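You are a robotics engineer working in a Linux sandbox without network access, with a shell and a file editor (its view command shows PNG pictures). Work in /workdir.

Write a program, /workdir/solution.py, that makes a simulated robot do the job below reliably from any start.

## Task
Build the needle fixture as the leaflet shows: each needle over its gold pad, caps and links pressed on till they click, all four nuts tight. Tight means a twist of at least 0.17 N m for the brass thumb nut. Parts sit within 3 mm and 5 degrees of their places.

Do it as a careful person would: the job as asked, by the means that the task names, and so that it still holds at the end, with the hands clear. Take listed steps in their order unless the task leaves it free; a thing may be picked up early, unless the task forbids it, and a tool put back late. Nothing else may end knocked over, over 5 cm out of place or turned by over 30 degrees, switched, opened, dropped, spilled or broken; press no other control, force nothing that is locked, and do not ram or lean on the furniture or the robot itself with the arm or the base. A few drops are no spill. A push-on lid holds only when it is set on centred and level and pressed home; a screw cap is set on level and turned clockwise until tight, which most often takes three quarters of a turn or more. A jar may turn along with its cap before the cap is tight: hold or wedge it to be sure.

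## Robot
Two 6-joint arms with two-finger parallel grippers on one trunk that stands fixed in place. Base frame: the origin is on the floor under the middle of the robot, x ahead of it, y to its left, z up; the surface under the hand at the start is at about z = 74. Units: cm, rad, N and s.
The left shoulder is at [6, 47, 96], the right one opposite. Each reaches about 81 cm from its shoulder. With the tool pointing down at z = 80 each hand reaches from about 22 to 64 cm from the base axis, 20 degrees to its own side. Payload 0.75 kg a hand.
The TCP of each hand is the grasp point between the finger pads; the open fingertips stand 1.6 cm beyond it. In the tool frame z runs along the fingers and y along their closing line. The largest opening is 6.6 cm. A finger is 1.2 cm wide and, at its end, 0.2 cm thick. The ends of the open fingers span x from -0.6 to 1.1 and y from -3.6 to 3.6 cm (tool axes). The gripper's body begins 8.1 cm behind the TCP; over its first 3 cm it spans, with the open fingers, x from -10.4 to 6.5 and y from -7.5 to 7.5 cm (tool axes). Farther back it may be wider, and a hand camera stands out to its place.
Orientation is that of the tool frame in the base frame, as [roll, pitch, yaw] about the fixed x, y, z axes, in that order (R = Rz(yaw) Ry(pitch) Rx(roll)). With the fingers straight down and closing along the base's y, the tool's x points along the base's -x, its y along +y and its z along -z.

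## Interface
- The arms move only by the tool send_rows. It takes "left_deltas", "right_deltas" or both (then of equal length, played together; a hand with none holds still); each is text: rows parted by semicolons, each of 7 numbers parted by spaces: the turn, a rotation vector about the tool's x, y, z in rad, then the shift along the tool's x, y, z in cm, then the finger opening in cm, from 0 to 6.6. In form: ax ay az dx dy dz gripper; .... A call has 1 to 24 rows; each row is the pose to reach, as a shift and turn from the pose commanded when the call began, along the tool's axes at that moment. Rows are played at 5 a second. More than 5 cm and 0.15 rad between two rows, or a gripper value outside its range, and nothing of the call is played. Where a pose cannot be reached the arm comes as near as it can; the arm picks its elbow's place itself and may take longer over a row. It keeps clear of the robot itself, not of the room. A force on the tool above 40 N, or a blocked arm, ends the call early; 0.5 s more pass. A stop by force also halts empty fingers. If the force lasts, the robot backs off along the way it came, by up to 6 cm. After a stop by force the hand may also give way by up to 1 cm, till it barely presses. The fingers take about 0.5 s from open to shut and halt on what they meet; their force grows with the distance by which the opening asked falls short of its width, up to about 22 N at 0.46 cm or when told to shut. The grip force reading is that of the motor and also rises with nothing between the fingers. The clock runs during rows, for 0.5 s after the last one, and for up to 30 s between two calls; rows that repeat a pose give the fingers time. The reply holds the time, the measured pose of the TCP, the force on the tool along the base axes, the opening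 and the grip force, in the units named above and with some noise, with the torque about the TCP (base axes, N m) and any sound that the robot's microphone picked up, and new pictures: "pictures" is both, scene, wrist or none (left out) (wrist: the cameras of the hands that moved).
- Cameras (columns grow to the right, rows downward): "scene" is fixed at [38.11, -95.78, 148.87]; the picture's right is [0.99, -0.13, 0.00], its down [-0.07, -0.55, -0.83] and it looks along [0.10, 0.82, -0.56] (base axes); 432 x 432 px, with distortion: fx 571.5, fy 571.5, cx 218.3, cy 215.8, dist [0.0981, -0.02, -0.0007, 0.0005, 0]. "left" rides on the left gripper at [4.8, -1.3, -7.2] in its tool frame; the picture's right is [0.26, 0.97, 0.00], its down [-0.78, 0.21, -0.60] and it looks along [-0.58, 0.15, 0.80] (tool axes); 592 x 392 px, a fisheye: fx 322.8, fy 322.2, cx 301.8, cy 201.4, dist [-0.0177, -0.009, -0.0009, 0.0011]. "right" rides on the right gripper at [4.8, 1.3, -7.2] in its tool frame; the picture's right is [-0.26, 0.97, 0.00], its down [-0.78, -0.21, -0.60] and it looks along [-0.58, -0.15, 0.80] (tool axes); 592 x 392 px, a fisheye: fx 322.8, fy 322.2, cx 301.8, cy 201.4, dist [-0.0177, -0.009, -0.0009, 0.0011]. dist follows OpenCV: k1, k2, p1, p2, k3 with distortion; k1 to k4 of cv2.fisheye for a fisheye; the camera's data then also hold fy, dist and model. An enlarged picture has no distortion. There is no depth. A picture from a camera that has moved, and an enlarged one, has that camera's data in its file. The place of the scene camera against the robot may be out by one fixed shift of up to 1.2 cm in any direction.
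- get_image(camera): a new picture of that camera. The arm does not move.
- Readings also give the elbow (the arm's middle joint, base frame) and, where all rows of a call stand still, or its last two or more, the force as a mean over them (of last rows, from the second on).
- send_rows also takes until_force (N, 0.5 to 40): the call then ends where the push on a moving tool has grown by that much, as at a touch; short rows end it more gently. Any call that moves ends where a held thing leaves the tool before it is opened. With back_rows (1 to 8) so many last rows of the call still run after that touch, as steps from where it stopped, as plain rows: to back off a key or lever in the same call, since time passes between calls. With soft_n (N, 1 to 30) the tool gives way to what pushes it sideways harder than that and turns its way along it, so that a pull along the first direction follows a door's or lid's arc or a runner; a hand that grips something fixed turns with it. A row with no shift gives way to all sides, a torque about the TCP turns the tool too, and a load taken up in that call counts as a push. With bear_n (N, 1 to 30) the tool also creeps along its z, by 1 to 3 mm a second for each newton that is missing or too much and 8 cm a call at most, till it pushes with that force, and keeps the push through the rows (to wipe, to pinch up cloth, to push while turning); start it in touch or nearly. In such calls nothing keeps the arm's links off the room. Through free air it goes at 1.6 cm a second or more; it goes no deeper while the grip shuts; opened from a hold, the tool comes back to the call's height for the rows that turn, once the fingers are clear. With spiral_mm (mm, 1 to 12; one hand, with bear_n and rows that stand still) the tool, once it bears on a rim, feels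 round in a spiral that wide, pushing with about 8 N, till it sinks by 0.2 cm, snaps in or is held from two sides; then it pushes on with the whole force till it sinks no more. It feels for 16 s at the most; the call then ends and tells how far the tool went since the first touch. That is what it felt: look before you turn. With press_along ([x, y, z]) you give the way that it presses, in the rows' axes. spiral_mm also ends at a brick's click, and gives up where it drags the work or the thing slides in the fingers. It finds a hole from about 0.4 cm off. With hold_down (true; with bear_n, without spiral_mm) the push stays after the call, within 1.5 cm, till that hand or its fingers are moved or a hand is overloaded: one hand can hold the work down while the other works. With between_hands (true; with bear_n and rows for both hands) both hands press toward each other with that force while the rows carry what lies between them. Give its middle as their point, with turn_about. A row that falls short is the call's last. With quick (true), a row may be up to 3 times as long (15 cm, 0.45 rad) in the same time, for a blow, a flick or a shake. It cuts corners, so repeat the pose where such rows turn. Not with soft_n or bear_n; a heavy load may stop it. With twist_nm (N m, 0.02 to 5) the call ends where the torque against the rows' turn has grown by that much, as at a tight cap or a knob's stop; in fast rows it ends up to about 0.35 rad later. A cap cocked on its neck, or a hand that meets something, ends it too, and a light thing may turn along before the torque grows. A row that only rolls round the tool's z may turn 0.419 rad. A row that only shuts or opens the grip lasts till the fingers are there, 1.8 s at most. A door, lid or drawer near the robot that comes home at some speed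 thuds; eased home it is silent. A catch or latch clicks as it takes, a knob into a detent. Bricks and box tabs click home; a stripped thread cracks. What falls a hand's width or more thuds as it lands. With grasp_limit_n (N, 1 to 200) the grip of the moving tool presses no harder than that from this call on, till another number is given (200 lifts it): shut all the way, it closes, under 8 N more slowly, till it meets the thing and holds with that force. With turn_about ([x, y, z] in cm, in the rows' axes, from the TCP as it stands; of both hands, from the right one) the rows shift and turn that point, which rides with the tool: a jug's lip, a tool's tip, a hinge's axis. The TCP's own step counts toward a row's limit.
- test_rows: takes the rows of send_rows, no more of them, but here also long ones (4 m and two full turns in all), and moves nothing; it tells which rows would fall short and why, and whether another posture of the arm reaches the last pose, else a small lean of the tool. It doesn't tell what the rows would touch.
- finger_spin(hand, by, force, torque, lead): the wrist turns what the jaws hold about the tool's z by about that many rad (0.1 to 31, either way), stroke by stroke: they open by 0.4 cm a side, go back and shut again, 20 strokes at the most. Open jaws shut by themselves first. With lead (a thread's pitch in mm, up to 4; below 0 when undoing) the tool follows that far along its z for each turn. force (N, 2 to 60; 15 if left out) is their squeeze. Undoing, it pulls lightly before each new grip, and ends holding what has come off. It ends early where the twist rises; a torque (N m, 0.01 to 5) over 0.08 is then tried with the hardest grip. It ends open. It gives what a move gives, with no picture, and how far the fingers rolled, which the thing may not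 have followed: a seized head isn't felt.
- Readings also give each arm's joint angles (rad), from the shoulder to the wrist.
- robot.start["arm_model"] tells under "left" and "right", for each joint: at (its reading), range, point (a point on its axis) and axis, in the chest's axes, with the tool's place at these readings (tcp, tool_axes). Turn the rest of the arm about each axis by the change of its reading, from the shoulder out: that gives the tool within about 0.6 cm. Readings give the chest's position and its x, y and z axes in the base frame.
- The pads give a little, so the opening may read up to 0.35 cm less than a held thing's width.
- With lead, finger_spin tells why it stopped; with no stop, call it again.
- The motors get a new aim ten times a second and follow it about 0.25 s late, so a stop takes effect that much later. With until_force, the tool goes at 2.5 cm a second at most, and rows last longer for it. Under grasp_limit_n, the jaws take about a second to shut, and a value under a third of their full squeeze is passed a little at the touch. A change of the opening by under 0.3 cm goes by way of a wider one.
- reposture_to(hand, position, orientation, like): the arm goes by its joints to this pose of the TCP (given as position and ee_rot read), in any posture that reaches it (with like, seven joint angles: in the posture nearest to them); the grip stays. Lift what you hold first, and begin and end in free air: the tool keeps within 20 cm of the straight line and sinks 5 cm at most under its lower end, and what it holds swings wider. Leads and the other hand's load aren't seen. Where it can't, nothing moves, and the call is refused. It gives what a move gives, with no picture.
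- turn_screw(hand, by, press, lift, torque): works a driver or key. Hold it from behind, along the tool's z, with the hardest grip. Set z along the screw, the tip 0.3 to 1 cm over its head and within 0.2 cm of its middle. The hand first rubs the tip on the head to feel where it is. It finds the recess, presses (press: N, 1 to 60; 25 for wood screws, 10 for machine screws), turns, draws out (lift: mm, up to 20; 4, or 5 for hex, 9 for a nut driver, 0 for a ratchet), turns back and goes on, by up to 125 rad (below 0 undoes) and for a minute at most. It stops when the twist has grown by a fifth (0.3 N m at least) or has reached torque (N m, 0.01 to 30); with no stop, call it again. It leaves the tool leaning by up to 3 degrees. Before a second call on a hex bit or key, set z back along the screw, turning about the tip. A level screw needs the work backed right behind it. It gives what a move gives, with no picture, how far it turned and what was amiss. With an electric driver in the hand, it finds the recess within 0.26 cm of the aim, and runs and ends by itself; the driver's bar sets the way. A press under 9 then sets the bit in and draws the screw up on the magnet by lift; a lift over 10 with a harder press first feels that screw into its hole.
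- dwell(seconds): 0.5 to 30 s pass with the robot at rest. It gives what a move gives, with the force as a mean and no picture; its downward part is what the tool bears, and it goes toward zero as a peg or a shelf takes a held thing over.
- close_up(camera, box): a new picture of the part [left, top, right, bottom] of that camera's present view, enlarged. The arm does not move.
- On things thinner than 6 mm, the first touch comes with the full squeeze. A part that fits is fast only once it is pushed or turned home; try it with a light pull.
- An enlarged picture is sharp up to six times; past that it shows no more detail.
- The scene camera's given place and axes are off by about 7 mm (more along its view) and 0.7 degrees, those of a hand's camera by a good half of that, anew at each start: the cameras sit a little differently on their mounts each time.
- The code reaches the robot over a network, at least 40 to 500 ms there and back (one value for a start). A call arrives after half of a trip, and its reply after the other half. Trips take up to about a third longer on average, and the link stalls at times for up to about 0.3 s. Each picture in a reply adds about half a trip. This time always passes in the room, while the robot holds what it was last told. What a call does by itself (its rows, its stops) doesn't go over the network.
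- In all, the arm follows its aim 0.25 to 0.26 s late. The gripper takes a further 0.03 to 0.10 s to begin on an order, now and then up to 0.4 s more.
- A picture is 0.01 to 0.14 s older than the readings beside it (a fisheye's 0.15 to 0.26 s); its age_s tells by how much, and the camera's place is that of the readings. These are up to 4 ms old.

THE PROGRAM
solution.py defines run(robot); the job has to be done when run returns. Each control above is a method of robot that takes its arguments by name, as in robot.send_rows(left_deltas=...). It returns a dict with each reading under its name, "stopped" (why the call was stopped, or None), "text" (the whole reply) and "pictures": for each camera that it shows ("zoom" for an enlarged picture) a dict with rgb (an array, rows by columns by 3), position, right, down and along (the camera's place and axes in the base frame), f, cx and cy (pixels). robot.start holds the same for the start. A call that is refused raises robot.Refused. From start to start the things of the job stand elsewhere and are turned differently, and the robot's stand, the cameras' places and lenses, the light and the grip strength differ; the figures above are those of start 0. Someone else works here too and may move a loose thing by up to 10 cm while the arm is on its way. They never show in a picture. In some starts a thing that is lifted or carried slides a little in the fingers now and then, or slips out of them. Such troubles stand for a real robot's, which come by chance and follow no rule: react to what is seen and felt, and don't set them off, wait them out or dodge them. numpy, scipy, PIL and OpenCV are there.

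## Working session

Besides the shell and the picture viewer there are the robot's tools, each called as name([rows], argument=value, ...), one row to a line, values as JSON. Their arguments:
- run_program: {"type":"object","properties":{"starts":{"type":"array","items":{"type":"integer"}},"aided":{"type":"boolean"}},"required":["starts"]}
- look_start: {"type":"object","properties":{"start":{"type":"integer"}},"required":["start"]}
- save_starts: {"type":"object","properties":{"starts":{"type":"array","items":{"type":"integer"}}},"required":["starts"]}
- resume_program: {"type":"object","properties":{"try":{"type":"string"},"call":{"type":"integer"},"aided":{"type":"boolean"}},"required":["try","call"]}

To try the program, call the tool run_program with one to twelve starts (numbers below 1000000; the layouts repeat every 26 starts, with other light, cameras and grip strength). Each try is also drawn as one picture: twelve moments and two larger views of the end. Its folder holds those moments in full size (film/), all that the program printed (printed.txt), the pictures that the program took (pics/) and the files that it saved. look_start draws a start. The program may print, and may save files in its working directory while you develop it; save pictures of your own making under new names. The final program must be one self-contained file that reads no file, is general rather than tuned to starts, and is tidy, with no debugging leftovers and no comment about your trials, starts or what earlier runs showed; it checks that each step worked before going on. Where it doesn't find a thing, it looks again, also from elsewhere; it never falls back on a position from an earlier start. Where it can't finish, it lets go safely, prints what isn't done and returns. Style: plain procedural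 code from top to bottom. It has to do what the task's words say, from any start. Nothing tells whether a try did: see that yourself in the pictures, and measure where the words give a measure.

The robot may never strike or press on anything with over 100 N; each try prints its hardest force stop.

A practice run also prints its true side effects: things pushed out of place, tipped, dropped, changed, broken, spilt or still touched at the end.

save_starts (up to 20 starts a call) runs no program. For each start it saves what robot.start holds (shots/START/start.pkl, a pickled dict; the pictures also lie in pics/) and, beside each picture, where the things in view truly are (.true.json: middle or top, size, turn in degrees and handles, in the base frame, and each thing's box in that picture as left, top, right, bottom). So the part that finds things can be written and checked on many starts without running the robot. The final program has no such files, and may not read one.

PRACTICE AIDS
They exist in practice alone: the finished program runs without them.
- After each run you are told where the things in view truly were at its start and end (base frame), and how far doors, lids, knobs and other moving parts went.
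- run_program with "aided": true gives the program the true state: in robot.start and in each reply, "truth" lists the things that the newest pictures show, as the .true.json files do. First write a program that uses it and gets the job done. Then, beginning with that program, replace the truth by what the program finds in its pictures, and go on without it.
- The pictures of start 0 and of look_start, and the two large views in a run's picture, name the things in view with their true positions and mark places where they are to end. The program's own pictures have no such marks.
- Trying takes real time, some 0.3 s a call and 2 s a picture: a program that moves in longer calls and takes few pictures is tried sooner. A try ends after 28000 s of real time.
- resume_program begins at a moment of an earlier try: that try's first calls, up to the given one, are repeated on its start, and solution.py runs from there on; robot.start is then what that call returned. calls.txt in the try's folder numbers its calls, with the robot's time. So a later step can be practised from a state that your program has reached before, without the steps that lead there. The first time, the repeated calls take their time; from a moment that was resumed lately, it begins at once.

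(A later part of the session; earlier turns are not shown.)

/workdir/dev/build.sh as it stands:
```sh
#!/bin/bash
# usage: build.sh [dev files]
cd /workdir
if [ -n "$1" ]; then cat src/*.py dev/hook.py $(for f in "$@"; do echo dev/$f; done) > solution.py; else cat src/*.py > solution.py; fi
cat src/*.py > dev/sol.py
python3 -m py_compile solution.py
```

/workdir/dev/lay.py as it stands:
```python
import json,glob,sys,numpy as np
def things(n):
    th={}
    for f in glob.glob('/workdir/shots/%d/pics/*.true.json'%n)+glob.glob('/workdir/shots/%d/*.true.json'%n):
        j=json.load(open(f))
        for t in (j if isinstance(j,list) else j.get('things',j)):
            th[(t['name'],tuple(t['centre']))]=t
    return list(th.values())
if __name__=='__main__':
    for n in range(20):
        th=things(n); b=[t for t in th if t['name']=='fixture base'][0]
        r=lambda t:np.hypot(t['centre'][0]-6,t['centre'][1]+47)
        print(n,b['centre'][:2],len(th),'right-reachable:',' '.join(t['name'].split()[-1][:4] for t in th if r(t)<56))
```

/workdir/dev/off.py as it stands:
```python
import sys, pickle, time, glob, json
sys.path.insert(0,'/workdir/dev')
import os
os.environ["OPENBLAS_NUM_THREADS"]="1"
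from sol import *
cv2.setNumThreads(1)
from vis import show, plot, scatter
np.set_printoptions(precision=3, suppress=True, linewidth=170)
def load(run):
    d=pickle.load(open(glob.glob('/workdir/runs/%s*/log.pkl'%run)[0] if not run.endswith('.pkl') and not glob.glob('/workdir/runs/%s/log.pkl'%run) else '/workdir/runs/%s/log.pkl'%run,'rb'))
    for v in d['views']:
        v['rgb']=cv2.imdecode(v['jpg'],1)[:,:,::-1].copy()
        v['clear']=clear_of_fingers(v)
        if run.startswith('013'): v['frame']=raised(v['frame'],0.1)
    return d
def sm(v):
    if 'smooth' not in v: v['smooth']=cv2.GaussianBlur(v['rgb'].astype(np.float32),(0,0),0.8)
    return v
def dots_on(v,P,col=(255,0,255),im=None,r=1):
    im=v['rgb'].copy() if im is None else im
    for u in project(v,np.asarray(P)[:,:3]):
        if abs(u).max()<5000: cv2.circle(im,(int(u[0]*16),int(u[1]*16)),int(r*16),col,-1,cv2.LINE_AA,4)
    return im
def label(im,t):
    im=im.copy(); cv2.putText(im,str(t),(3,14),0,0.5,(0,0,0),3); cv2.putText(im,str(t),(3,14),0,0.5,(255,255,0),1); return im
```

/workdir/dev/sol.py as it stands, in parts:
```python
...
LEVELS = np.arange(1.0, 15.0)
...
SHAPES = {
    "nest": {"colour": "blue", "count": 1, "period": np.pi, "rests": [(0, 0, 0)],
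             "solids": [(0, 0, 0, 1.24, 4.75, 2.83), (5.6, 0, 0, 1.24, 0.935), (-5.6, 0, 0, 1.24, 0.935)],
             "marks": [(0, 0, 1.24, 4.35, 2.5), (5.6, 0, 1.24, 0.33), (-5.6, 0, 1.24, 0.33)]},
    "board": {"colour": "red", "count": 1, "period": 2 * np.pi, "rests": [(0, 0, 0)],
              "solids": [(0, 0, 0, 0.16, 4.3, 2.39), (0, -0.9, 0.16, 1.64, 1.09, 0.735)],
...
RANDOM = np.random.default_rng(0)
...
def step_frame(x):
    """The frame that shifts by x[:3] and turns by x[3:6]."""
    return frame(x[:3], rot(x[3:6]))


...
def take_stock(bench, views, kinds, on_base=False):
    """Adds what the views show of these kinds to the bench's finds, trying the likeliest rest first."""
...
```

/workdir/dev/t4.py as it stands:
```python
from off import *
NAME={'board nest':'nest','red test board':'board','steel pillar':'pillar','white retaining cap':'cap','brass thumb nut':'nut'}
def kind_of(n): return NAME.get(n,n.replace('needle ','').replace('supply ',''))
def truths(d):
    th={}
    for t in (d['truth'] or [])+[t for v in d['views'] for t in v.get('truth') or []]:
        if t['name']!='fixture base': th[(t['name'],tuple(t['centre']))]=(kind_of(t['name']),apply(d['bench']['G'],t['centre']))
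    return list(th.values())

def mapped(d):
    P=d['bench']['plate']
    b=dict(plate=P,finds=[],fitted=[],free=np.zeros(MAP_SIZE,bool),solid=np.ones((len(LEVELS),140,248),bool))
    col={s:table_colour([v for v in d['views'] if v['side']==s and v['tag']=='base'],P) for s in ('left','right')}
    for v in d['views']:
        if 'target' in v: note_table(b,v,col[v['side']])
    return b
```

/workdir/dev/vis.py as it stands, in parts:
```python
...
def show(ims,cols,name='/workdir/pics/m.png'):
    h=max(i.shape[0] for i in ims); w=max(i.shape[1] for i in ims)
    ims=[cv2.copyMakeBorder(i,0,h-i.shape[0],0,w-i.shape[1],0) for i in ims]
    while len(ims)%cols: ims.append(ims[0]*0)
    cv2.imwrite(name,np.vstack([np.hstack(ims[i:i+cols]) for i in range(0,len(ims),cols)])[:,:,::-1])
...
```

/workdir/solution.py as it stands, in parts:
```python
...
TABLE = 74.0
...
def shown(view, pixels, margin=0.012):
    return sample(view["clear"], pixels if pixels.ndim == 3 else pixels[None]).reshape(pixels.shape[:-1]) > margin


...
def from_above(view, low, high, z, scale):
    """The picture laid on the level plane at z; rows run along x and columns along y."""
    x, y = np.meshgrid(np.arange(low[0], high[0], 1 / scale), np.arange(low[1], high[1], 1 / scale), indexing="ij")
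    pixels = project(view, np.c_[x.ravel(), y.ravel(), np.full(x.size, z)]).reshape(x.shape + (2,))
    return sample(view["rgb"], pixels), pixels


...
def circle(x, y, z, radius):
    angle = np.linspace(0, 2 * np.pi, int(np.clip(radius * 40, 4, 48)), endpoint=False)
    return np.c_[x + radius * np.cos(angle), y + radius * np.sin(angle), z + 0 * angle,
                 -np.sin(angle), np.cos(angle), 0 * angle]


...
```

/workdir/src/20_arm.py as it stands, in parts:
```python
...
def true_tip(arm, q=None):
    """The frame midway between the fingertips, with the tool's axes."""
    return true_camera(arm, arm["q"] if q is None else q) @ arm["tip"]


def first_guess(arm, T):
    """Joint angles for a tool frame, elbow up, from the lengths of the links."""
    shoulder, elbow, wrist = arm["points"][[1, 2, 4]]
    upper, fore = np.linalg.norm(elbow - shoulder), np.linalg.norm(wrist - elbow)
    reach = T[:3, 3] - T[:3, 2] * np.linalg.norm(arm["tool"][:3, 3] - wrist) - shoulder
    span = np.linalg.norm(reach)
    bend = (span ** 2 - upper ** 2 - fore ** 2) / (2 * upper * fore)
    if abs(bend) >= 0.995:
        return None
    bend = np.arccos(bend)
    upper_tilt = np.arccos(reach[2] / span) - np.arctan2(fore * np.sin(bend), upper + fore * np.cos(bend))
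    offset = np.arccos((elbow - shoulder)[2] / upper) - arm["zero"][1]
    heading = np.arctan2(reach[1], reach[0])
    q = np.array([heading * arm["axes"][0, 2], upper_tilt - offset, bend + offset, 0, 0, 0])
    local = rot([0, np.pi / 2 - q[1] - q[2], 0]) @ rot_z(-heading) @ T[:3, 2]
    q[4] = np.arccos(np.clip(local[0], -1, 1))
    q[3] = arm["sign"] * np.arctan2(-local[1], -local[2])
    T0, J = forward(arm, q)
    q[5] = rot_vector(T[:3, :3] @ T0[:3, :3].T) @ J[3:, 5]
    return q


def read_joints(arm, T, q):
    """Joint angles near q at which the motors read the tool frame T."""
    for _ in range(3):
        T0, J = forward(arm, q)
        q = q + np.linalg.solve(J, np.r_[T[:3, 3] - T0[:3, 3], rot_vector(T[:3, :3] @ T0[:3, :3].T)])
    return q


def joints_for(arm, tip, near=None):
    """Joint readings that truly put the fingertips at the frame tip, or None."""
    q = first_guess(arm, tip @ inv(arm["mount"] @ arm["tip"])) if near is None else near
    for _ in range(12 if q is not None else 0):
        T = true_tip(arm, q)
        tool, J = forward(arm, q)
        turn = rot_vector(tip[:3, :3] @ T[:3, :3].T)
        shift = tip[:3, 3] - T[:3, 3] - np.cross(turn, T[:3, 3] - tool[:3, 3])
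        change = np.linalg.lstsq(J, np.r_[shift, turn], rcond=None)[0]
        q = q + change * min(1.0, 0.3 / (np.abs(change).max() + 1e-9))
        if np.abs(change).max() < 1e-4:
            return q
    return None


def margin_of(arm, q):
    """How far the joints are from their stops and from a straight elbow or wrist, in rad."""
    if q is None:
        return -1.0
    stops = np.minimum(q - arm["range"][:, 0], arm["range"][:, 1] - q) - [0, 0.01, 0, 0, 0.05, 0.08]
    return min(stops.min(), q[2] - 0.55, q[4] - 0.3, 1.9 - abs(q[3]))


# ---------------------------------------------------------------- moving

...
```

```bash
cd /workdir; cat dev/e12.py; cat dev/vis.py | head -60; python3 dev/lay.py; ls start0/pics shots/0 shots/0/pics
```

```text
GRIP = {"nest": (0, 0, 0.25, 5.66), "board": (0, -0.9, 0.6, 1.47), "cap": (0, 0, 0.7, 1.57), "pillar": (0, 0, 1.1, 1.58), "nut": (0, 0, 1.05, 2.38)}
def xpick(robot, R, bench, part):
    k = part["kind"]; shape = SHAPES[k]; TAG[0] = "pick " + k
    opening = min(OPEN, GRIP[k][3] + 1.6)
    def tip_of(pose):
        p = apply(pose, GRIP[k][:3]); h = heading_to(R, p)
        if shape["period"]:
            h = h + (yaw_of(pose) - h + np.pi / 2) % np.pi - np.pi / 2
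        return hand_frame(p, h)
    c = apply(part["pose"], middle_of(shape))
    glide(robot, R, raised(true_tip(R), max(0, 86 - true_tip(R)[2, 3])))
    travel(robot, R, joints_for(R, raised(tip_of(part["pose"]), 10)))
    set_grip(robot, R, OPEN)
    glide(robot, R, raised(tip_of(part["pose"]), 5 if radius_of(shape) < 3 else 8))
    v = look(robot, R, ball(c, radius_of(shape) + 1.5))
    guesses = [T for s, T in spot(v, shape, shape["rests"][0], c, 2)] or [part["pose"]]
    pose, sc = make_out([v], k, guesses[:2], 0.2)
    print(k, "seen", sc, apply(pose, middle_of(shape)) - c)
    tip = tip_of(pose)
    glide(robot, R, raised(tip, 1.5), grip=opening)
    glide(robot, R, tip, 0.5)
    print("  at grip", (true_tip(R) - tip)[:3, 3], st(R))
    set_grip(robot, R, GRIP[k][3] - 0.6)
    set_grip(robot, R, 0)
    print("  shut", st(R))
    held = inv(true_tip(R)) @ pose
    glide(robot, R, raised(tip, 9))
    print("  up", st(R))
    return in_hand(robot, R, k, held)

def in_hand(robot, R, k, held, v=None):
    shape = SHAPES[k]
    pose = true_tip(R) @ held
    if v is None:
        v = look(robot, R, ball(apply(pose, middle_of(shape)), radius_of(shape) + 0.5))
    pose = v["frame"] @ R["tip"] @ held
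    cuts = cuts_around([v], shape, pose, 0.8, np.clip(110 / radius_of(shape), 20, 45))
    p1 = hunt(cuts, shape, pose, np.array([0.12, 0.12, 0.03, 0.02, 0.02, 0.03 if shape["period"] else 1e-3]))
    p2 = fit(cuts, shape, p1, pose, np.array([0.3, 0.3, 0.1, 0.03, 0.03, 0.1 if shape["period"] else 1e-3]))
    new = inv(v["frame"] @ R["tip"]) @ p2
    LOG[v["n"]]["fit"] = (k, p2)
    print("  in hand", rate(cuts, shape, p2), "moved", new[:3, 3] - held[:3, 3], np.degrees(rot_vector(new[:3, :3] @ held[:3, :3].T)))
    return new

def xplace(robot, R, bench, k, held, goal, entry, press=False, depth=None):
    """goal in plate frame; entry: height of the part's origin over goal at first touch"""
    TAG[0] = "place " + k
    shape = SHAPES[k]
    def tip_at(h, turn):
        return bench["plate"] @ raised(goal, h) @ frame(R=rot_z(turn)) @ inv(held)
    turns = np.arange(0, 2 * np.pi - 1e-3, shape["period"] or 0.1)
    hd = heading_to(R, apply(bench["plate"], goal[:3, 3]))
    turn = min(turns, key=lambda t: abs(wrap(yaw_of(tip_at(0, t)) + np.pi - hd)))
    travel(robot, R, joints_for(R, tip_at(entry + 5, turn)))
    glide(robot, R, tip_at(entry + 0.5, turn))
    for i in range(2):
        v = look(robot, R, ball(apply(true_tip(R) @ held, middle_of(shape)), max(4.5, radius_of(shape) + 1)))
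        s = sight_plate(v, bench["plate"])
        if s is not None:
            seen = v["frame"] @ inv(s["frame"])
            g = apply(seen, goal[:3, 3]) - apply(bench["plate"], goal[:3, 3])
            print("  dots", s["count"], "goal off", g, np.degrees(rot_vector(seen[:3, :3] @ bench["plate"][:3, :3].T)))
        else:
            print("  no dots"); seen = bench["plate"]
        held = in_hand(robot, R, k, held, v)
        tip = seen @ raised(goal, entry + 0.3) @ frame(R=rot_z(turn)) @ inv(held)
        print("  off", (inv(seen) @ true_tip(R) @ held)[:3, 3] - goal[:3, 3])
        if i == 0:
            settle(robot, R, tip, 0.02, 5)
    depth = entry if depth is None else depth
    q0 = R["q"]
    path = straight_path(R, raised(tip, -0.3 - depth))
    cmds = commands_along(R, [q0] + path, 0.25)
    for i in range(0, len(cmds), 3):
        play(robot, R, cmds[i:i + 3])
        print("   down", (inv(seen) @ true_tip(R) @ held)[:3, 3] - goal[:3, 3], st(R))
    look(robot, R, ball(apply(true_tip(R) @ held, middle_of(shape)), max(3, radius_of(shape) + 1)))
    if press:
        for d in (0.4, 0.8, 1.2, 1.6, 2.2, 2.8):
            play(robot, R, [lead(R, joints_for(R, raised(tip, -0.3 - depth - d), R["q"]), 0)] * 2)
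            print("   press", d, (inv(seen) @ true_tip(R) @ held)[:3, 3] - goal[:3, 3], st(R))
            if "click" in R["reply"]["text"]:
                break
        glide(robot, R, true_tip(R))
    if k == "nut":
        for _ in range(2):
            r = robot.finger_spin(hand="right", by=25.0, force=15, torque=0.22, lead=1.0)
            take_reply(R, r); print("  spin", st(R))
        look(robot, R, ball(apply(true_tip(R) @ held, middle_of(shape)), 3))
        r = robot.send_rows(right_deltas="0 0 0 0 0 -2 4;0 0 0 0 0 -4 4", pictures="none"); take_reply(R, r); R["grip"] = 4
        take_command(robot, R, joints_for(R, raised(tip, 6)))
    else:
        set_grip(robot, R, min(OPEN, GRIP[k][3] + 1.0))
        glide(robot, R, raised(tip, 4), 1.0)
    v = look(robot, R, ball(apply(seen, goal[:3, 3]), max(4, radius_of(shape) + 1)))
    R["trim"] = np.zeros(6)
    for t in robot.last.get("truth") or []:
        c = apply(inv(bench["plate"]) @ bench["G"], t["centre"])
        if abs(c[0]) < 9 and abs(c[1]) < 11 and (kind_of(t["name"]) == k or "base" in t["name"]):
            print("  truth", t["name"], c, t["size"], t["yaw"], t["tilt"], t["foot_top_z"])

def body(robot, arms, bench):
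    startup(robot, arms, bench)
    R = arms["right"]
    parts = true_parts(robot, bench, R)
    def take(k):
        i = [p["kind"] for p in parts].index(k)
        return xpick(robot, R, bench, parts.pop(i))
    xplace(robot, R, bench, "nest", take("nest"), flat_frame(-3, 0, 0, QUARTER), 2.2)
    xplace(robot, R, bench, "board", take("board"), flat_frame(-3, 0, 1.0, -QUARTER), 0.3)
    xplace(robot, R, bench, "cap", take("cap"), flat_frame(-3, -5.6, 1.24), 1.0, True)
    xplace(robot, R, bench, "pillar", take("pillar"), flat_frame(5.2, -7.2, 0), 4.0)
    xplace(robot, R, bench, "nut", take("nut"), flat_frame(5.2, -7.2, 2.4), 1.6, depth=0.4)
    glide(robot, R, raised(true_tip(R), 5))
import numpy as np, cv2, pickle
from scipy.spatial.transform import Rotation as Rot
from scipy.optimize import least_squares
from scipy.spatial import cKDTree
np.set_printoptions(precision=3, suppress=True, linewidth=170)
def cam_of(pic):
    C=np.array([pic["right"], pic["down"], pic["along"]], float).T
    U,_,V=np.linalg.svd(C)
    return np.array(pic["position"], float), U@V
def proj(pic, c, C, P):
    X=(np.atleast_2d(P)-c)@C
    if pic.get("model")=="fisheye":
        r = np.hypot(X[:, 0], X[:, 1])+1e-9; th = np.arctan2(r, X[:, 2]); k = pic["dist"]
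        d = th * (1 + k[0]*th**2 + k[1]*th**4 + k[2]*th**6 + k[3]*th**8) / r
        return np.c_[pic["cx"] + pic["f"]*X[:, 0]*d, pic["cy"] + pic["fy"]*X[:, 1]*d]
    x=X[:,:2]/X[:,2:]
    if pic.get("model")=="radial":
        k=pic["dist"]; r2=(x**2).sum(1,keepdims=True)
        x=x*(1+k[0]*r2+k[1]*r2**2)+np.c_[2*k[2]*x[:,0]*x[:,1]+k[3]*(r2[:,0]+2*x[:,0]**2),k[2]*(r2[:,0]+2*x[:,1]**2)+2*k[3]*x[:,0]*x[:,1]]
    return x*pic["f"]+[pic["cx"],pic["cy"]]
def rays(pic, C, uv):
    uv=np.atleast_2d(uv).astype(float)
    x=(uv-[pic["cx"],pic["cy"]])/[pic["f"],pic.get("fy",pic["f"])]
    if pic.get("model")=="fisheye":
        d=np.hypot(x[:,0],x[:,1])+1e-9; th=d.copy(); k=pic["dist"]
        for _ in range(8): th=d/(1 + k[0]*th**2 + k[1]*th**4 + k[2]*th**6 + k[3]*th**8)
        v=np.c_[x*(np.sin(th)/d)[:,None],np.cos(th)]
    else:
        v=np.c_[x,np.ones(len(x))]; v/=np.linalg.norm(v,axis=1,keepdims=True)
    return v@C.T
def on_plane(pic,c,C,uv,z):
    d=rays(pic,C,uv); return c+d*((z-c[2])/d[:,2:])
def ortho(pic,c,C,x0,x1,y0,y1,z,s):
    xs=np.arange(x1,x0,-1/s); ys=np.arange(y1,y0,-1/s)
    X,Y=np.meshgrid(xs,ys,indexing='ij')
    uv=proj(pic,c,C,np.c_[X.ravel(),Y.ravel(),np.full(X.size,z)]).astype(np.float32)
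    return cv2.remap(pic["rgb"],uv[:,0].reshape(X.shape),uv[:,1].reshape(X.shape),cv2.INTER_CUBIC)
def show(ims,cols,name='/workdir/pics/m.png'):
    h=max(i.shape[0] for i in ims); w=max(i.shape[1] for i in ims)
    ims=[cv2.copyMakeBorder(i,0,h-i.shape[0],0,w-i.shape[1],0) for i in ims]
    while len(ims)%cols: ims.append(ims[0]*0)
    cv2.imwrite(name,np.vstack([np.hstack(ims[i:i+cols]) for i in range(0,len(ims),cols)])[:,:,::-1])
def find_dots(pic,c,C,s=30):
    """camera given in the plate frame; returns plate xy and pixel of bright dots"""
    o=ortho(pic,c,C,-8.5,8.5,-11,11,0,s).astype(np.float32)
    g=o[:,:,0]*0.6+o[:,:,1]*0.4
    d=cv2.GaussianBlur(g,(0,0),1.5)-cv2.GaussianBlur(g,(0,0),3.5)
    bg=cv2.medianBlur(o.astype(np.uint8),15).astype(np.float32)
    ring=np.zeros((13,13),np.uint8); cv2.circle(ring,(6,6),6,1,1)
    gs=cv2.GaussianBlur(g,(0,0),1.2)
    peak=gs-cv2.dilate(gs,ring)
    m=(d==cv2.dilate(d,np.ones((5,5))))&(d>4)&(peak>8)&(bg[:,:,2]>bg[:,:,0]+15)
    m[:3]=0;m[-3:]=0;m[:,:3]=0;m[:,-3:]=0
    i,j=np.nonzero(m)
    di=(d[i+1,j]-d[i-1,j])/(2*(2*d[i,j]-d[i+1,j]-d[i-1,j])+1e-6); dj=(d[i,j+1]-d[i,j-1])/(2*(2*d[i,j]-d[i,j+1]-d[i,j-1])+1e-6)
    P=np.c_[8.5-(i+di)/s,11-(j+dj)/s,np.zeros(len(i))]
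    return P,proj(pic,c,C,P)
def refine(pic,c,C,P,uv):
    f=lambda x:(proj(pic,c+x[:3],Rot.from_rotvec(x[3:]).as_matrix()@C,P)-uv).ravel()
    r=least_squares(f,np.zeros(6),loss='soft_l1',f_scale=0.5)
0 [55.5, -1.5] 16 right-reachable: boar pill pill pill cap cap nut nut
1 [55.5, 8.5] 16 right-reachable: pill nut
2 [60.5, -6.5] 16 right-reachable: nest boar pill pill nut
3 [55.5, -6.5] 16 right-reachable: boar pill arm pill pill cap cap nut nut nut
4 [55.5, -1.5] 16 right-reachable: boar pill pill cap cap nut nut nut
5 [55.5, -1.5] 16 right-reachable: boar pill pill pill cap cap nut
6 [55.5, 8.5] 16 right-reachable: pill pill pill cap nut nut
7 [55.5, -1.5] 16 right-reachable: boar pill pill pill cap nut
8 [55.5, -1.5] 16 right-reachable: boar pill pill cap nut nut
9 [55.5, 8.5] 16 right-reachable: pill cap nut nut
10 [55.5, -1.5] 16 right-reachable: boar pill pill pill pill cap nut nut
11 [55.5, 3.5] 16 right-reachable: boar pill pill cap nut nut
12 [55.5, -11.5] 16 right-reachable: nest boar pill pill arm pill cap cap nut nut nut
13 [55.5, 8.5] 16 right-reachable: boar cap nut nut
14 [55.5, -1.5] 16 right-reachable: boar pill pill nut nut nut
15 [55.5, -1.5] 16 right-reachable: boar pill pill cap nut nut
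16 [55.5, -1.5] 16 right-reachable: boar pill pill pill cap cap
17 [50.5, -16.5] 16 right-reachable: base nest boar pill arm pill pill cap cap nut nut nut
18 [55.5, -1.5] 16 right-reachable: boar pill pill pill cap cap nut
19 [55.5, -1.5] 16 right-reachable: boar pill cap cap nut nut nut
shots/0:
pics
start.pkl

shots/0/pics:
000_left.json
000_left.png
000_left.true.json
000_right.json
000_right.png
000_right.true.json
000_scene.json
000_scene.png
000_scene.true.json

start0/pics:
000_left.json
000_left.png
000_right.json
000_right.png
000_scene.json
000_scene.png
```

View /workdir/start0/pics/000_scene.png

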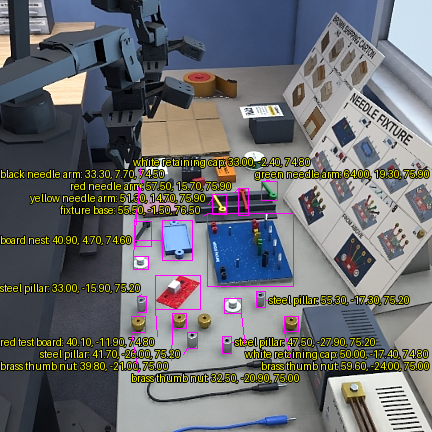

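```bash
cd /workdir; cat runs/014_start2/printed.txt | tail -30; sed -n '/^def body/,$p' runs/014_start2/solution.py; cat > dev/m1.py <<'E'
from t4 import *
ims=[]
for run in sys.argv[1:]:
    d=load(run); views=[v for v in d['views'] if 'target' in v]
    low,high=np.array([22,-42]),np.array([76,42]); acc=None; bestw=None
    for v in views:
        im,px=from_above(v,low,high,TABLE+0.7,6)
        x,y=np.meshgrid(np.arange(low[0],high[0],1/6),np.arange(low[1],high[1],1/6),indexing='ij')
        w=shown(v,px)*(1/(1+np.hypot(x-v['frame'][0,3],y-v['frame'][1,3])))
        if acc is None: acc=np.zeros_like(im); bestw=np.zeros(w.shape)
        m=w>bestw; acc[m]=im[m]; bestw=np.maximum(w,bestw)
    acc=acc.copy()
    for s in (47,-47):
        cv2.circle(acc,(int((s-low[1])*6),int((6-low[0])*6)),57*6,(255,0,255),1)
    ims.append(label(acc[::-1,::-1],run))
show(ims,3)
E
cd dev; python3 m1.py 014_start2 014_start5 014_start7 014_start8 014_start13 014_start17
```

```text
50 views 90 calls 25.148140061
def body_of(shape, spacing=0.4):
    return np.concatenate([filling(solid, 1.0, spacing) for solid in shape["solids"]])


def core_of(shape):
    """Points that show in the shape's own colour from any side."""
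    bulky = [solid for solid in shape["solids"] if solid[-1] > 0.25]
    return np.concatenate([filling(solid, 0.7, 1.0) for solid in bulky])


def middle_of(shape):
    body = body_of(shape)
    return (body.min(axis=0) + body.max(axis=0)) / 2


def radius_of(shape):
    return np.linalg.norm(body_of(shape) - middle_of(shape), axis=1).max()


def resting(shape, rest):
    """The shape's pose as it lies on the table, its middle over the origin."""
    T = frame(R=rot([0, rest[1], 0]) @ rot([rest[0], 0, 0]))
    middle = apply(T, middle_of(shape))
    return shifted(T, [-middle[0], -middle[1], TABLE - apply(T, body_of(shape))[:, 2].min()])


# ---------------------------------------------------------------- a shape's place in pictures

def likeness(image, colour):
    """From 1 where the picture has that colour to 0 where it clearly has not."""
    red, green, blue = np.log(image.astype(np.float32) + 10).transpose(2, 0, 1)
    values = (red - green, blue - green, np.maximum(np.maximum(red, green), blue))
    off = sum(np.abs(np.clip(value, low, high) - value) for value, (low, high) in zip(values, COLOURS[colour]))
    return np.clip(1 - off / 0.12, 0, 1)


def edge_field(image):
    """Each pixel's edge as a vector at twice its angle, of a length that saturates at 1."""
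    level = np.sqrt(cv2.GaussianBlur(image.astype(np.float32), (0, 0), 0.6) + 20)
    du, dv = cv2.Sobel(level, -1, 1, 0), cv2.Sobel(level, -1, 0, 1)
    field = np.dstack([(du * du - dv * dv).sum(axis=2), 2 * (du * dv).sum(axis=2)])
    strength = np.linalg.norm(field, axis=2, keepdims=True)
    return field / (strength + (1.0 + 2.0 * np.sqrt(np.percentile(strength, 30))) ** 2)


def doubled(directions):
    """What edge_field shows along lines that run in these directions."""
    angle = 2 * np.arctan2(directions[:, 1], directions[:, 0])
    return -np.c_[np.cos(angle), np.sin(angle)]


def evidence(view, colour):
    """Edges and colour in one picture, blank where fingers are."""
    layers = np.dstack([edge_field(view["rgb"]), likeness(view["rgb"], colour) - 0.5])
    return (layers * (view["clear"] > 0.008)[..., None]).astype(np.float32)


def spot(view, shape, rest, centre, radius, most=4):
    """Likely poses of a shape that rests so, within radius of centre, each with a score."""
    pose = resting(shape, rest)
    edges = edges_from(shape, pose, np.array([0.01, 0.01, 1000.0]))
    scale = np.clip(30 / radius_of(shape), 5, 8)
    half = int(radius_of(shape) * scale) + 2
    low = np.asarray(centre)[:2] - radius - half / scale
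    _, pixels = from_above(view, low, low + 2 * (radius + half / scale), np.median(edges[:, 2]), scale)
    shrink = np.median(np.linalg.norm(np.diff(pixels[::8], axis=1), axis=2))
    flat = {"rgb": sample(softened(view, 0.4 * shrink), pixels), "clear": sample(view["clear"], pixels)}
    layers = cv2.GaussianBlur(evidence(flat, shape["colour"]), (0, 0), 0.7)
    rows, columns = np.nonzero(layers[half:-half, half:-half, 2] > 0.2)
    if len(rows) < 12:
        return []
    first = np.maximum([rows.min() - half, columns.min() - half], 0)
    layers = layers[first[0]:rows.max() + 3 * half, first[1]:columns.max() + 3 * half]
    size = [fft.next_fast_len(n, real=True) for n in layers.shape[:2]]
    spectrum = fft.rfft2(layers.transpose(2, 0, 1), size)
    period = shape["period"] if rest[0] % np.pi == 0 and rest[1] % np.pi == 0 else 2 * np.pi
    score = np.zeros(np.subtract(layers.shape[:2], 2 * half), np.float32)
    turn = score.copy()
    core = apply(pose, core_of(shape))
    for yaw in np.linspace(0, period, int(period * half / 2.5) + 1, endpoint=False):
        R, kernel = rot_z(yaw), np.zeros((2 * half + 1, 2 * half + 1, 3), np.float32)
        expected = np.c_[doubled((edges[:, 3:] @ R.T)[:, 1::-1]), np.zeros(len(edges))]
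        for points, values in ((edges[:, :3], expected), (core, np.array([0, 0, 0.4]))):
            i, j = half - np.round((points @ R.T)[:, :2] * scale).astype(int).T
            np.add.at(kernel, (i, j), values / len(points))
        match = fft.irfft2((spectrum * fft.rfft2(kernel.transpose(2, 0, 1), size)).sum(axis=0), size)
        match = match[2 * half:len(layers), 2 * half:layers.shape[1]]
        turn[match > score] = yaw
        score = np.maximum(score, match)
    peaks = np.argwhere((score == cv2.dilate(score, np.ones((11, 11)))) & (score > 0.35))
    found = [(score[i, j], flat_frame(*(low + (first + [i, j] + half) / scale), 0, turn[i, j]) @ pose) for i, j in peaks]
    return sorted(found, key=lambda item: -item[0])[:most]


def pixel_motion(view, points, centre):
    """Pixels of points, and how they move with a shift and a turn about centre."""
    pixels = project(view, points)
    by_shift = np.stack([project(view, points + 1e-3 * e) - pixels for e in np.eye(3)], axis=2) / 1e-3
    return pixels, np.concatenate([by_shift, np.cross((points - centre)[:, None], by_shift)], axis=2)


def nudged(pose, centre, step):
    R = rot(step[3:])
    return frame(centre + R @ (pose[:3, 3] - centre) + step[:3], R @ pose[:3, :3])


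def agreement(cut, layers, shape, pose, steps):
    """How well edges and colour agree with the shape at each of some steps away from pose."""
    centre = apply(pose, middle_of(shape))
    edges = edges_from(shape, pose, cut["frame"][:3, 3])
    pixels, motion = pixel_motion(cut, np.r_[edges[:, :3], apply(pose, core_of(shape))], centre)
    count = len(edges)
    expected = doubled((motion[:count, :, :3] @ edges[:, 3:, None])[..., 0])
    seen = sample(layers, pixels + (steps @ motion.reshape(-1, 6).T).reshape(len(steps), -1, 2))
    clear = shown(cut, pixels, 0.008)
    return ((seen[:, :count, :2] * expected).sum(axis=(1, 2)) / max(clear[:count].sum(), 0.4 * count),
            seen[:, count:, 2].sum(axis=1) / max(clear[count:].sum(), 0.4 * (len(pixels) - count)) + 0.5)


def hunt(cuts, shape, pose, spread, blurs=(3.0, 3.0, 2.0, 1.2, 1.2, 0.6), count=250):
    """A random search that closes in on the pose that agrees best; spread may be a matrix."""
    root = np.diag(spread) if np.ndim(spread) == 1 else spread
    for blur in blurs:
        steps = RANDOM.normal(size=(count, len(root))) @ root
        steps[0] = 0
        score = 0
        for cut in cuts:
            if blur not in cut:
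                cut[blur] = cv2.GaussianBlur(cut["layers"], (0, 0), blur)
            edges, colour = agreement(cut, cut[blur], shape, pose, steps)
            score = score + edges + 0.25 * colour
        best = steps[np.argsort(-score)[:count // 14]]
        step = best[:count // 40].mean(axis=0)
        pose = nudged(pose, apply(pose, middle_of(shape)), step)
        root = np.linalg.qr(np.r_[(best - step) / np.sqrt(len(best)), 0.3 * root], mode="r")
    return pose


def fit(cuts, shape, pose, prior, spread, reaches=(5, 3, 2, 2)):
    """Lays the shape's edges on those of the pictures, within spread of the pose prior."""
    middle = middle_of(shape)
    for reach in reaches:
        centre = apply(pose, middle)
        off = np.r_[centre - apply(prior, middle), rot_vector(pose[:3, :3] @ prior[:3, :3].T)]
        rows, gaps = [], []
        for cut in cuts:
            edges = edges_from(shape, pose, cut["frame"][:3, 3])
            found_at, across, found = find_edges(cut, edges, reach)
            pixels, motion = pixel_motion(cut, edges[:, :3], centre)
            found &= shown(cut, pixels, 0.008)
            rows.append((across[:, None] @ motion)[found, 0])
            gaps.append(((found_at - pixels) * across).sum(axis=1)[found])
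        rows, gaps, step = np.concatenate(rows), np.concatenate(gaps), np.zeros(6)
        for _ in range(4):
            weight = 0.5 / np.sqrt(1 + ((gaps - rows @ step) / (reach / 4)) ** 2)
            step = np.linalg.lstsq(np.r_[rows * weight[:, None], np.diag(1 / spread)],
                                   np.r_[gaps * weight, -off / spread], rcond=None)[0]
        pose = nudged(pose, centre, step)
    return pose


def cuts_around(views, shape, pose, extra, scale):
    cuts = [cut_out(view, apply(pose, middle_of(shape)), radius_of(shape) + extra, scale) for view in views]
    return [dict(cut, layers=evidence(cut, shape["colour"])) for cut in cuts]


def rate(cuts, shape, pose):
    """The share of the shape's edges, and of its colour, that the pictures show."""
    return np.mean([agreement(cut, cut["layers"], shape, pose, np.zeros((1, 6))) for cut in cuts], axis=0)[:, 0]


def make_out(views, kind, guesses, slack, depth=0.0, tilt=0.004):
    """The pose of a part that agrees best with the views, from some guesses, and its score."""
    shape = SHAPES[kind]
    scale = np.clip(75 / radius_of(shape), 14, 28)
    cuts = cuts_around(views, shape, guesses[0], 2.5 * slack + 0.8 * depth + 0.5, scale)
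    turn = 0.08 + 0.3 * tilt if shape["period"] or lean_of(guesses[0]) > 0.3 else 1e-3
    search = np.r_[np.diag([slack, slack, 0.05, tilt, tilt, turn]), [np.r_[depth * cuts[0]["frame"][:3, 2], 0, 0, 0]]]
    poses = [hunt(cuts, shape, guess, search) for guess in guesses]
    scores = [rate(cuts, shape, pose) @ [1, 0.4] for pose in poses]
    best = int(np.argmax(scores))
    cuts = cuts_around(views, shape, poses[best], 0.4, 1.6 * scale)
    pose = fit(cuts, shape, poses[best], guesses[best], np.array([3, 3, 0.1 + depth, tilt, tilt, 3 * turn]))
    return pose, rate(cuts, shape, pose)


import pickle, time
np.set_printoptions(precision=3, suppress=True, linewidth=160)
LOG = []
TAG = [""]
TRUTH = {}
class Spy:
    def __init__(self, robot):
        self._r = robot; self.start = robot.start; self.Refused = robot.Refused; self.last = None; self.calls = 0
    def __getattr__(self, name):
        f = getattr(self._r, name)
        def g(**k):
            r = f(**k); self.last = r; self.calls += 1
            return r
        return g
_look = look
def look(robot, arm, *a, **k):
    view = _look(robot, arm, *a, **k)
    rec = {x: y for x, y in view.items() if x not in ("smooth", "rgb", "clear")}
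    rec.update(jpg=cv2.imencode(".jpg", view["rgb"][:, :, ::-1], [cv2.IMWRITE_JPEG_QUALITY, 93])[1], side=arm["side"], tag=TAG[0], n=len(LOG))
    if isinstance(robot, Spy):
        rec.update(truth=robot.last.get("truth"), call=robot.calls)
    view["n"] = len(LOG)
    LOG.append(rec)
    return view
def dump(**k):
    pickle.dump(dict(views=LOG, **k), open("log.pkl", "wb"))
def bare(arm):
    return {k: v for k, v in arm.items() if k != "reply"}

def run(robot):
    robot = Spy(robot)
    cv2.setNumThreads(1)
    arms = {s: new_arm(robot, s) for s in ("left", "right")}
    bench = {}
    try:
        body(robot, arms, bench)
    finally:
        dump(arms={s: bare(a) for s, a in arms.items()}, bench=bench, truth=robot.start.get("truth"))

def body(robot, arms, bench):
    t0 = time.process_time()
    views = []
    for arm in arms.values():
        take_reply(arm, robot.start)
        measure_fingers(arm, start_view(robot, arm))
        views.append(start_view(robot, arm))
    plate = find_plate(views)
    for arm in arms.values():
        take_command(robot, arm, home_joints(arm))
    R, L = arms["right"], arms["left"]
    TAG[0] = "base"
    locate_base(robot, bench, R, plate[:3, 3])
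    calibrate(robot, bench, R, True)
    things = {}
    for t in robot.start["truth"]:
        things[(t["name"], round(t["centre"][0]), round(t["centre"][1]))] = t
    b = [t for t in things.values() if t["name"] == "fixture base"][0]
    G = bench["plate"] @ inv(flat_frame(b["centre"][0], b["centre"][1], 75.1, np.radians(b["yaw"] + 90)))
    bench["G"] = G
    P = bench["plate"][:3, 3]
    for arm in (R, L):
        if arm is L:
            TAG[0] = "base"
            calibrate(robot, bench, L, False)
        TAG[0] = "survey"
        for dx, dy in ((-20, 0), (-20, -14), (-20, -27), (-6, -27), (-6, -14), (8, -14), (8, -27)) if arm is R else ((8, 14), (8, 27), (-6, 27), (-6, 14), (-20, 14), (-20, 27)):
            target = np.array([P[0] + dx, P[1] + dy, TABLE])
            if look_down(robot, arm, target) is not None:
                LOG[-1]["target"] = target
                look(robot, arm)
        mine = [t for t in things.values() if "needle" in t["name"] and (t["centre"][1] > -3) == (arm is L)]
        for t in mine:
            TAG[0] = t["name"]
            c = apply(G, t["centre"]); r = 6
            for ahead, lean, turn, roll in ((0.3, 0.0, 0.0, 0.3), (0.3, 0.35, 0.0, -0.35)):
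                if view_from(robot, arm, c, 23, ahead, lean, turn, roll):
                    look(robot, arm, c + r * np.array([[1, 0, 0], [-1, 0, 0], [0, 1, 0], [0, -1, 0]]), least=40)
                    LOG[-1]["thing"] = t
        travel(robot, arm, home_joints(arm))
    print(len(LOG), "views", robot.calls, "calls", time.process_time() - t0)
```

View /workdir/pics/m.png

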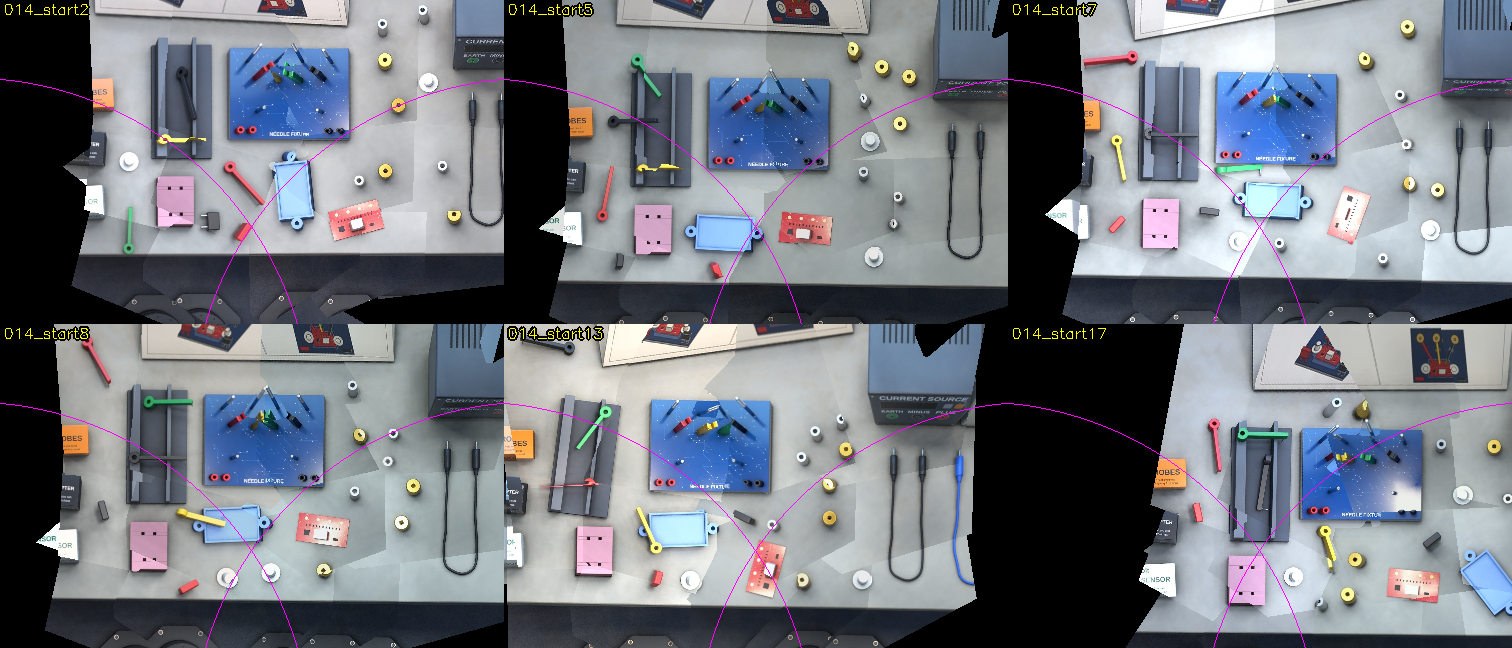

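```bash
cd /workdir/dev; grep -E "stroke|spin" ../runs/017_start43/printed.txt | cut -c1-230 | head -14; cat > p1.py <<'E'
from t4 import *
import cProfile,pstats
d=load('014_start2'); R=d['arms']['right']
print(R['range'].T, R['points'], R['axes'], R['zero'], R['tool'][:3,3], R['errors'],sep='\n')
views=[v for v in d['views'] if 'target' in v]; print(views[0]['rgb'].shape, views[0]['f'])
b=mapped(d)
cProfile.run('take_stock(b,views,SHAPES)','/tmp/p')
pstats.Stats('/tmp/p').sort_stats('cumtime').print_stats(22)
E
python3 p1.py | cut -c1-150
```

```text
  stroke 2.74 q5 2.75 68.5 [-0.132 -0.21   1.671] tip [ 55.996 -24.167  79.146] w 2.25 ff 32.3 F [-15.1  -8.2   8.7] M [ 0.08 -0.13  0.01] None | 
  stroke 5.49 q5 2.75 79.6 [-0.071 -0.095  0.959] tip [ 56.056 -24.052  78.435] w 2.09 ff 32.9 F [-1.6 -1.5  0.6] M [0.06 0.13 0.02] None | 
  stroke 5.49 q5 2.75 89.6 [-0.056 -0.081  0.866] tip [ 56.071 -24.038  78.343] w 2.05 ff 32.9 F [-0.7  0.4  0.2] M [0.04 0.32 0.04] None | 
  stroke 5.50 q5 2.75 99.5 [-0.103 -0.108  0.787] tip [ 56.023 -24.064  78.263] w 2.10 ff 33.4 F [ 0.2 -0.1 -0.2] M [0.02 0.33 0.  ] None | 
  stroke 5.49 q5 2.74 109.8 [-0.098 -0.11   0.713] tip [ 56.029 -24.066  78.189] w 2.05 ff 32.8 F [-2.8 -0.8  0.5] M [ 0.16 -0.06  0.01] None | 
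  stroke 5.50 q5 2.74 119.7 [-0.148 -0.168  0.549] tip [ 55.978 -24.125  78.024] w 2.08 ff 33.4 F [-11.7  -6.1   0.5] M [ 0.29 -0.14  0.01] None | 
  stroke 5.50 q5 2.75 129.6 [-0.164 -0.14   0.428] tip [ 55.964 -24.098  77.904] w 2.03 ff 32.7 F [-6.4 -3.5 -0.4] M [ 0.2  -0.06  0.01] None | 
  stroke 5.50 q5 -0.78 138.2 [-0.114 -0.019  0.519] tip [ 55.654 -24.562  77.995] w 2.09 ff 33.0 F [-1.5 -0.1  0.5] M [-0.09 -0.49 -0.13] stopped in row 7 (right hand): the torque grew by the amount asked; the commanded pose is no
  spin 151.6 [-0.326 -0.239  0.338] tip [ 55.223 -24.53   77.817] w 3.38 ff 0.0 F [-4.1 -2.7 -0.5] M [ 0.09 -0.2  -0.05] the twist at the wrist rose to the torque asked for | fingers rolled: 0.541 / strokes: 2 / stopped: the twist
  spin 176.7 [-0.186 -0.978  0.262] tip [ 55.805 -24.858  77.734] w 5.34 ff 0.1 F [ 1.8 -0.2 -1.2] M [ 0.09 -0.16 -0.05] the twist at the wrist rose to the torque asked for | fingers rolled: 1.763 / strokes: 2 / stopped: the twist
  spin {'lead': 1.0} 249.4 [ 0.017 -0.022  1.571] tip [ 55.755 -19.649  79.043] w 2.35 ff 13.1 F [11.2  5.6  2.8] M [-0.18  0.21  0.04] the arm has no room for the strokes | fingers rolled: 2.67 / strokes: 5 / stopped: the arm has
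  spin {} 275.8 [-0.004 -0.104  1.481] tip [ 55.682 -19.693  78.952] w 2.28 ff 13.0 F [4.4 1.9 2.1] M [-0.12  0.21  0.11] the arm has no room for the strokes | fingers rolled: 0.087 / strokes: 3 / stopped: the arm has no room for 
  spin {'lead': 1.0, 'force': 8} 337.4 [0.534 0.512 0.852] tip [ 56.215 -19.075  78.319] w 6.54 ff 0.0 F [-12.4  -6.9   1. ] M [ 0.13 -0.19 -0.02] None | fingers rolled: 3.142 / strokes: 3
{'reposture_to': [4.0, 7.0, 9.0], 'send_rows': [73.0, 180.0, 2817.0], 'get_image': [1.0, 2.0, 0.0], 'close_up': [29.0, 66.0, 0.0], 'finger_spin': [5.0, 166.0, 1191.0]} cpu 18
[[-3.054 -1.815  0.035 -3.054 -1.833 -3.054]
 [ 3.054  1.222  3.107  3.054  2.199  3.054]]
[[  6.   -47.    91.2 ]
 [  6.   -47.    96.01]
 [ 14.97 -43.83 125.08]
 [ 33.82 -37.18 125.87]
 [ 43.24 -33.86 126.27]
 [ 43.1  -33.89 115.8 ]]
[[ 0.     0.     1.   ]
 [-0.333  0.943  0.   ]
 [-0.333  0.943  0.   ]
 [ 0.942  0.333  0.04 ]
 [-0.333  0.943  0.001]
 [-0.014 -0.003 -1.   ]]
[0.339 0.12  1.411 0.002 1.625 0.336]
[ 42.97 -33.92 106.3 ]
[ 0.    -0.002  0.003  0.009  0.008  0.04  -0.164 -0.018 -0.214 -0.002 -0.004  0.001 -0.     0.     0.149  0.003  0.002 -0.    -0.001 -0.001  0.002]
(592, 592, 3) 533.4
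Mon Dec 21 19:00:51 2026    /tmp/p

         5830108 function calls (5826872 primitive calls) in 103.274 seconds

   Ordered by: cumulative time
   List reduced from 333 to 22 due to restriction <22>

   ncalls  tottime  percall  cumtime  percall filename:lineno(function)
        1    0.000    0.000  103.274  103.274 {built-in method builtins.exec}
        1    0.000    0.000  103.274  103.274 <string>:1(<module>)
        1    0.028    0.028  103.273  103.273 /workdir/dev/sol.py:1215(take_stock)
       81    0.119    0.001   51.744    0.639 /workdir/dev/sol.py:1197(examine)
      247    6.202    0.025   49.401    0.200 /workdir/dev/sol.py:934(spot)
       45    0.015    0.000   32.203    0.716 /workdir/dev/sol.py:1096(make_out_arm)
      305    0.502    0.002   26.515    0.087 /workdir/dev/sol.py:1009(hunt)
     3096    5.137    0.002   26.348    0.009 /workdir/dev/sol.py:995(agreement)
      348    0.022    0.000   16.995    0.049 /workdir/dev/sol.py:1051(cuts_around)
     9746   13.935    0.001   13.935    0.001 {built-in method scipy.fft._pocketfft.pypocketfft.r2c}
   173830   10.514    0.000   10.514    0.000 {method 'reduce' of 'numpy.ufunc' objects}
      676    0.712    0.001   10.090    0.015 /workdir/dev/sol.py:928(evidence)
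      429    0.359    0.001   10.061    0.023 /workdir/dev/sol.py:465(cut_out)
       71    0.007    0.000    9.870    0.139 /workdir/dev/sol.py:1085(make_out)
     4122    0.422    0.000    9.859    0.002 /workdir/dev/sol.py:842(edges_from)
      116    0.014    0.000    9.203    0.079 /workdir/dev/sol.py:1061(merit_of)
    12477    0.294    0.000    9.096    0.001 /workdir/dev/sol.py:406(sample)
```

```bash
cd /workdir; cp -r src /tmp/src_before; python3 - <<'E'
import re
p='src/20_arm.py'; s=open(p).read()
a=s.index('def first_guess'); b=s.index('def read_joints')
s=s[:a]+'''def rough_joints(arm, tips):
    """Joint readings, elbow up, for any number of fingertip frames, from the lengths of the links."""
    e = arm["errors"]
    tools = tips @ inv(step_frame(e[6:12]) @ arm["mount"] @ arm["tip"])
    shoulder, elbow, wrist = arm["points"][[1, 2, 4]]
    upper, fore, hand = np.linalg.norm([elbow - shoulder, wrist - elbow, arm["tool"][:3, 3] - wrist], axis=1)
    x, y, z = np.moveaxis(tools[..., :3, 3] - tools[..., :3, 2] * hand - shoulder - e[12:15], -1, 0)
    span = np.sqrt(x * x + y * y + z * z)
    bend = np.arccos(np.clip((span ** 2 - upper ** 2 - fore ** 2) / (2 * upper * fore), -1, 1))
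    tilt = np.arccos(z / span) - np.arctan2(fore * np.sin(bend), upper + fore * np.cos(bend))
    offset = np.arccos((elbow - shoulder)[2] / upper) - arm["zero"][1]
    heading = np.arctan2(y, x)
    side = np.stack([-np.sin(heading), np.cos(heading), 0 * x], axis=-1)
    sine = np.sin(tilt + bend)
    along = np.stack([sine * np.cos(heading), sine * np.sin(heading), np.cos(tilt + bend)], axis=-1)
    along, side, up = [(v[..., None] * tools[..., :3, :3]).sum(axis=-2) for v in (along, side, np.cross(along, side))]
    return np.stack([heading * arm["axes"][0, 2], tilt - offset, bend + offset,
                     arm["sign"] * np.arctan2(-side[..., 2], -up[..., 2]), np.arccos(np.clip(along[..., 2], -1, 1)),
                     SIGN5(arm) * np.arctan2(along[..., 1], -along[..., 0])], axis=-1) - e[:6]


'''+s[b:]
s=s.replace('''    q = first_guess(arm, tip @ inv(arm["mount"] @ arm["tip"])) if near is None else near
    for _ in range(12 if q is not None else 0):''','''    q = rough_joints(arm, tip) if near is None else near
    for _ in range(12 if margin_of(arm, q) > -0.3 else 0):''')
a=s.index('    stops = np.minimum(q'); b=s.index('# ---------------------------------------------------------------- moving')
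s=s[:a]+'''    low = np.maximum(arm["range"][:, 0] + 0.08, [-9, -9, 0.55, -1.9, 0.3, -9])
    high = np.minimum(arm["range"][:, 1] - [0, 0.01, 0, 0, 0.05, 0.08], [9, 9, 9, 1.9, 9, 9])
    return np.minimum(q - low, high - q).min(axis=-1)


'''+s[b:]
open(p,'w').write(s)
E
echo 'SIGN5 = lambda arm: 1' > src/01_tmp.py; dev/build.sh; cd dev; cat > p2.py <<'E'
from t4 import *
d=load('014_start2')
for side in ('left','right'):
    A=d['arms'][side]; print(side, A['axes'][[0,3,5]], A['range'].T)
    for k in range(3):
        q=np.array([0.6,0.8,1.0,0.3,1.4,0.5])+RANDOM.normal(size=6)*[0.2,0.1,0.2,0.4,0.2,1]
        print(q, rough_joints(A,true_tip(A,q))-q)
E
python3 p2.py
```

```text
left [[ 0.     0.    -1.   ]
 [-0.597  0.802  0.031]
 [ 0.01  -0.014  1.   ]] [[-3.054 -1.815  0.035 -3.054 -1.833 -3.054]
 [ 3.054  1.222  3.107  3.054  2.199  3.054]]
[0.625 0.787 1.128 0.342 1.293 0.862] [-0.     0.001 -0.002  0.002 -0.    -1.693]
[ 0.861  0.895  0.859 -0.206  1.275  0.541] [-0.     0.    -0.003  0.002 -0.001 -1.052]
[0.135 0.778 0.751 0.007 1.291 0.184] [-0.     0.002 -0.003  0.001 -0.001 -0.337]
right [[ 0.     0.     1.   ]
 [ 0.942  0.333  0.04 ]
 [-0.014 -0.003 -1.   ]] [[-3.054 -1.815  0.035 -3.054 -1.833 -3.054]
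 [ 3.054  1.222  3.107  3.054  2.199  3.054]]
[0.682 0.904 0.974 0.847 1.267 0.852] [-0.     0.     0.001  0.002  0.001  0.   ]
[ 0.781  0.809  0.851 -0.069  1.308  0.72 ] [-0.001 -0.     0.001  0.003 -0.001  0.   ]
[0.398 0.779 0.968 0.516 1.443 0.855] [-0.001  0.001  0.001  0.002  0.    -0.   ]
```

```bash
cd /workdir; grep -h "stopped in row" runs/01[5-7]*/printed.txt | cut -c100-620 | sort | uniq | head -5; grep -h -E "press|heard" runs/016*/printed.txt | cut -c1-220 | head; cat runs/017_start17/printed.txt | grep -E "drag|socket|eased|plate" | cut -c1-200; cd dev; cat > p3.py <<'E'
from t4 import *
ims=[]
for run in sys.argv[1:]:
    d=load(run); b=mapped(d)
    top=np.zeros((140,248),np.float32); alive=np.ones((140,248),bool)
    for lv,z in zip(b['solid'],LEVELS):
        alive&=lv; top[alive]=z
    top=cv2.resize(top,(496,280),interpolation=cv2.INTER_NEAREST)
    im=cv2.applyColorMap((top*18).astype(np.uint8),cv2.COLORMAP_JET)[:,:,::-1].copy(); im[b['free']]=255
    ims.append(label(im[::-1,::-1],run))
show(ims,3)
E
python3 p3.py 014_start2 014_start5 014_start7 014_start8 014_start13 014_start17
```

```text
0.07 -0.01] stopped in row 13 (right hand): the torque grew by the amount asked; the commanded pose is now the measured one | stopped in row 13 (right hand): the torque grew by the amount asked; the commanded pose is now the measured one
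1] stopped in row 2 (right hand): the held thing left the tool; the commanded pose is now the measured one | stopped in row 2 (right hand): the held thing left the tool; the commanded pose is now the measured one
[-0.5  0.4  0.1] M [-0.04  0.05 -0.23] stopped in row 7 (right hand): the torque grew by the amount asked; the commanded pose is now the measured one | stopped in row 7 (right hand): the torque grew by the amount asked; the commanded pose is now the measured one
[-1.5 -0.1  0.5] M [-0.09 -0.49 -0.13] stopped in row 7 (right hand): the torque grew by the amount asked; the commanded pose is now the measured one | stopped in row 7 (right hand): the torque grew by the amount asked; the commanded pose is now the measured one
```

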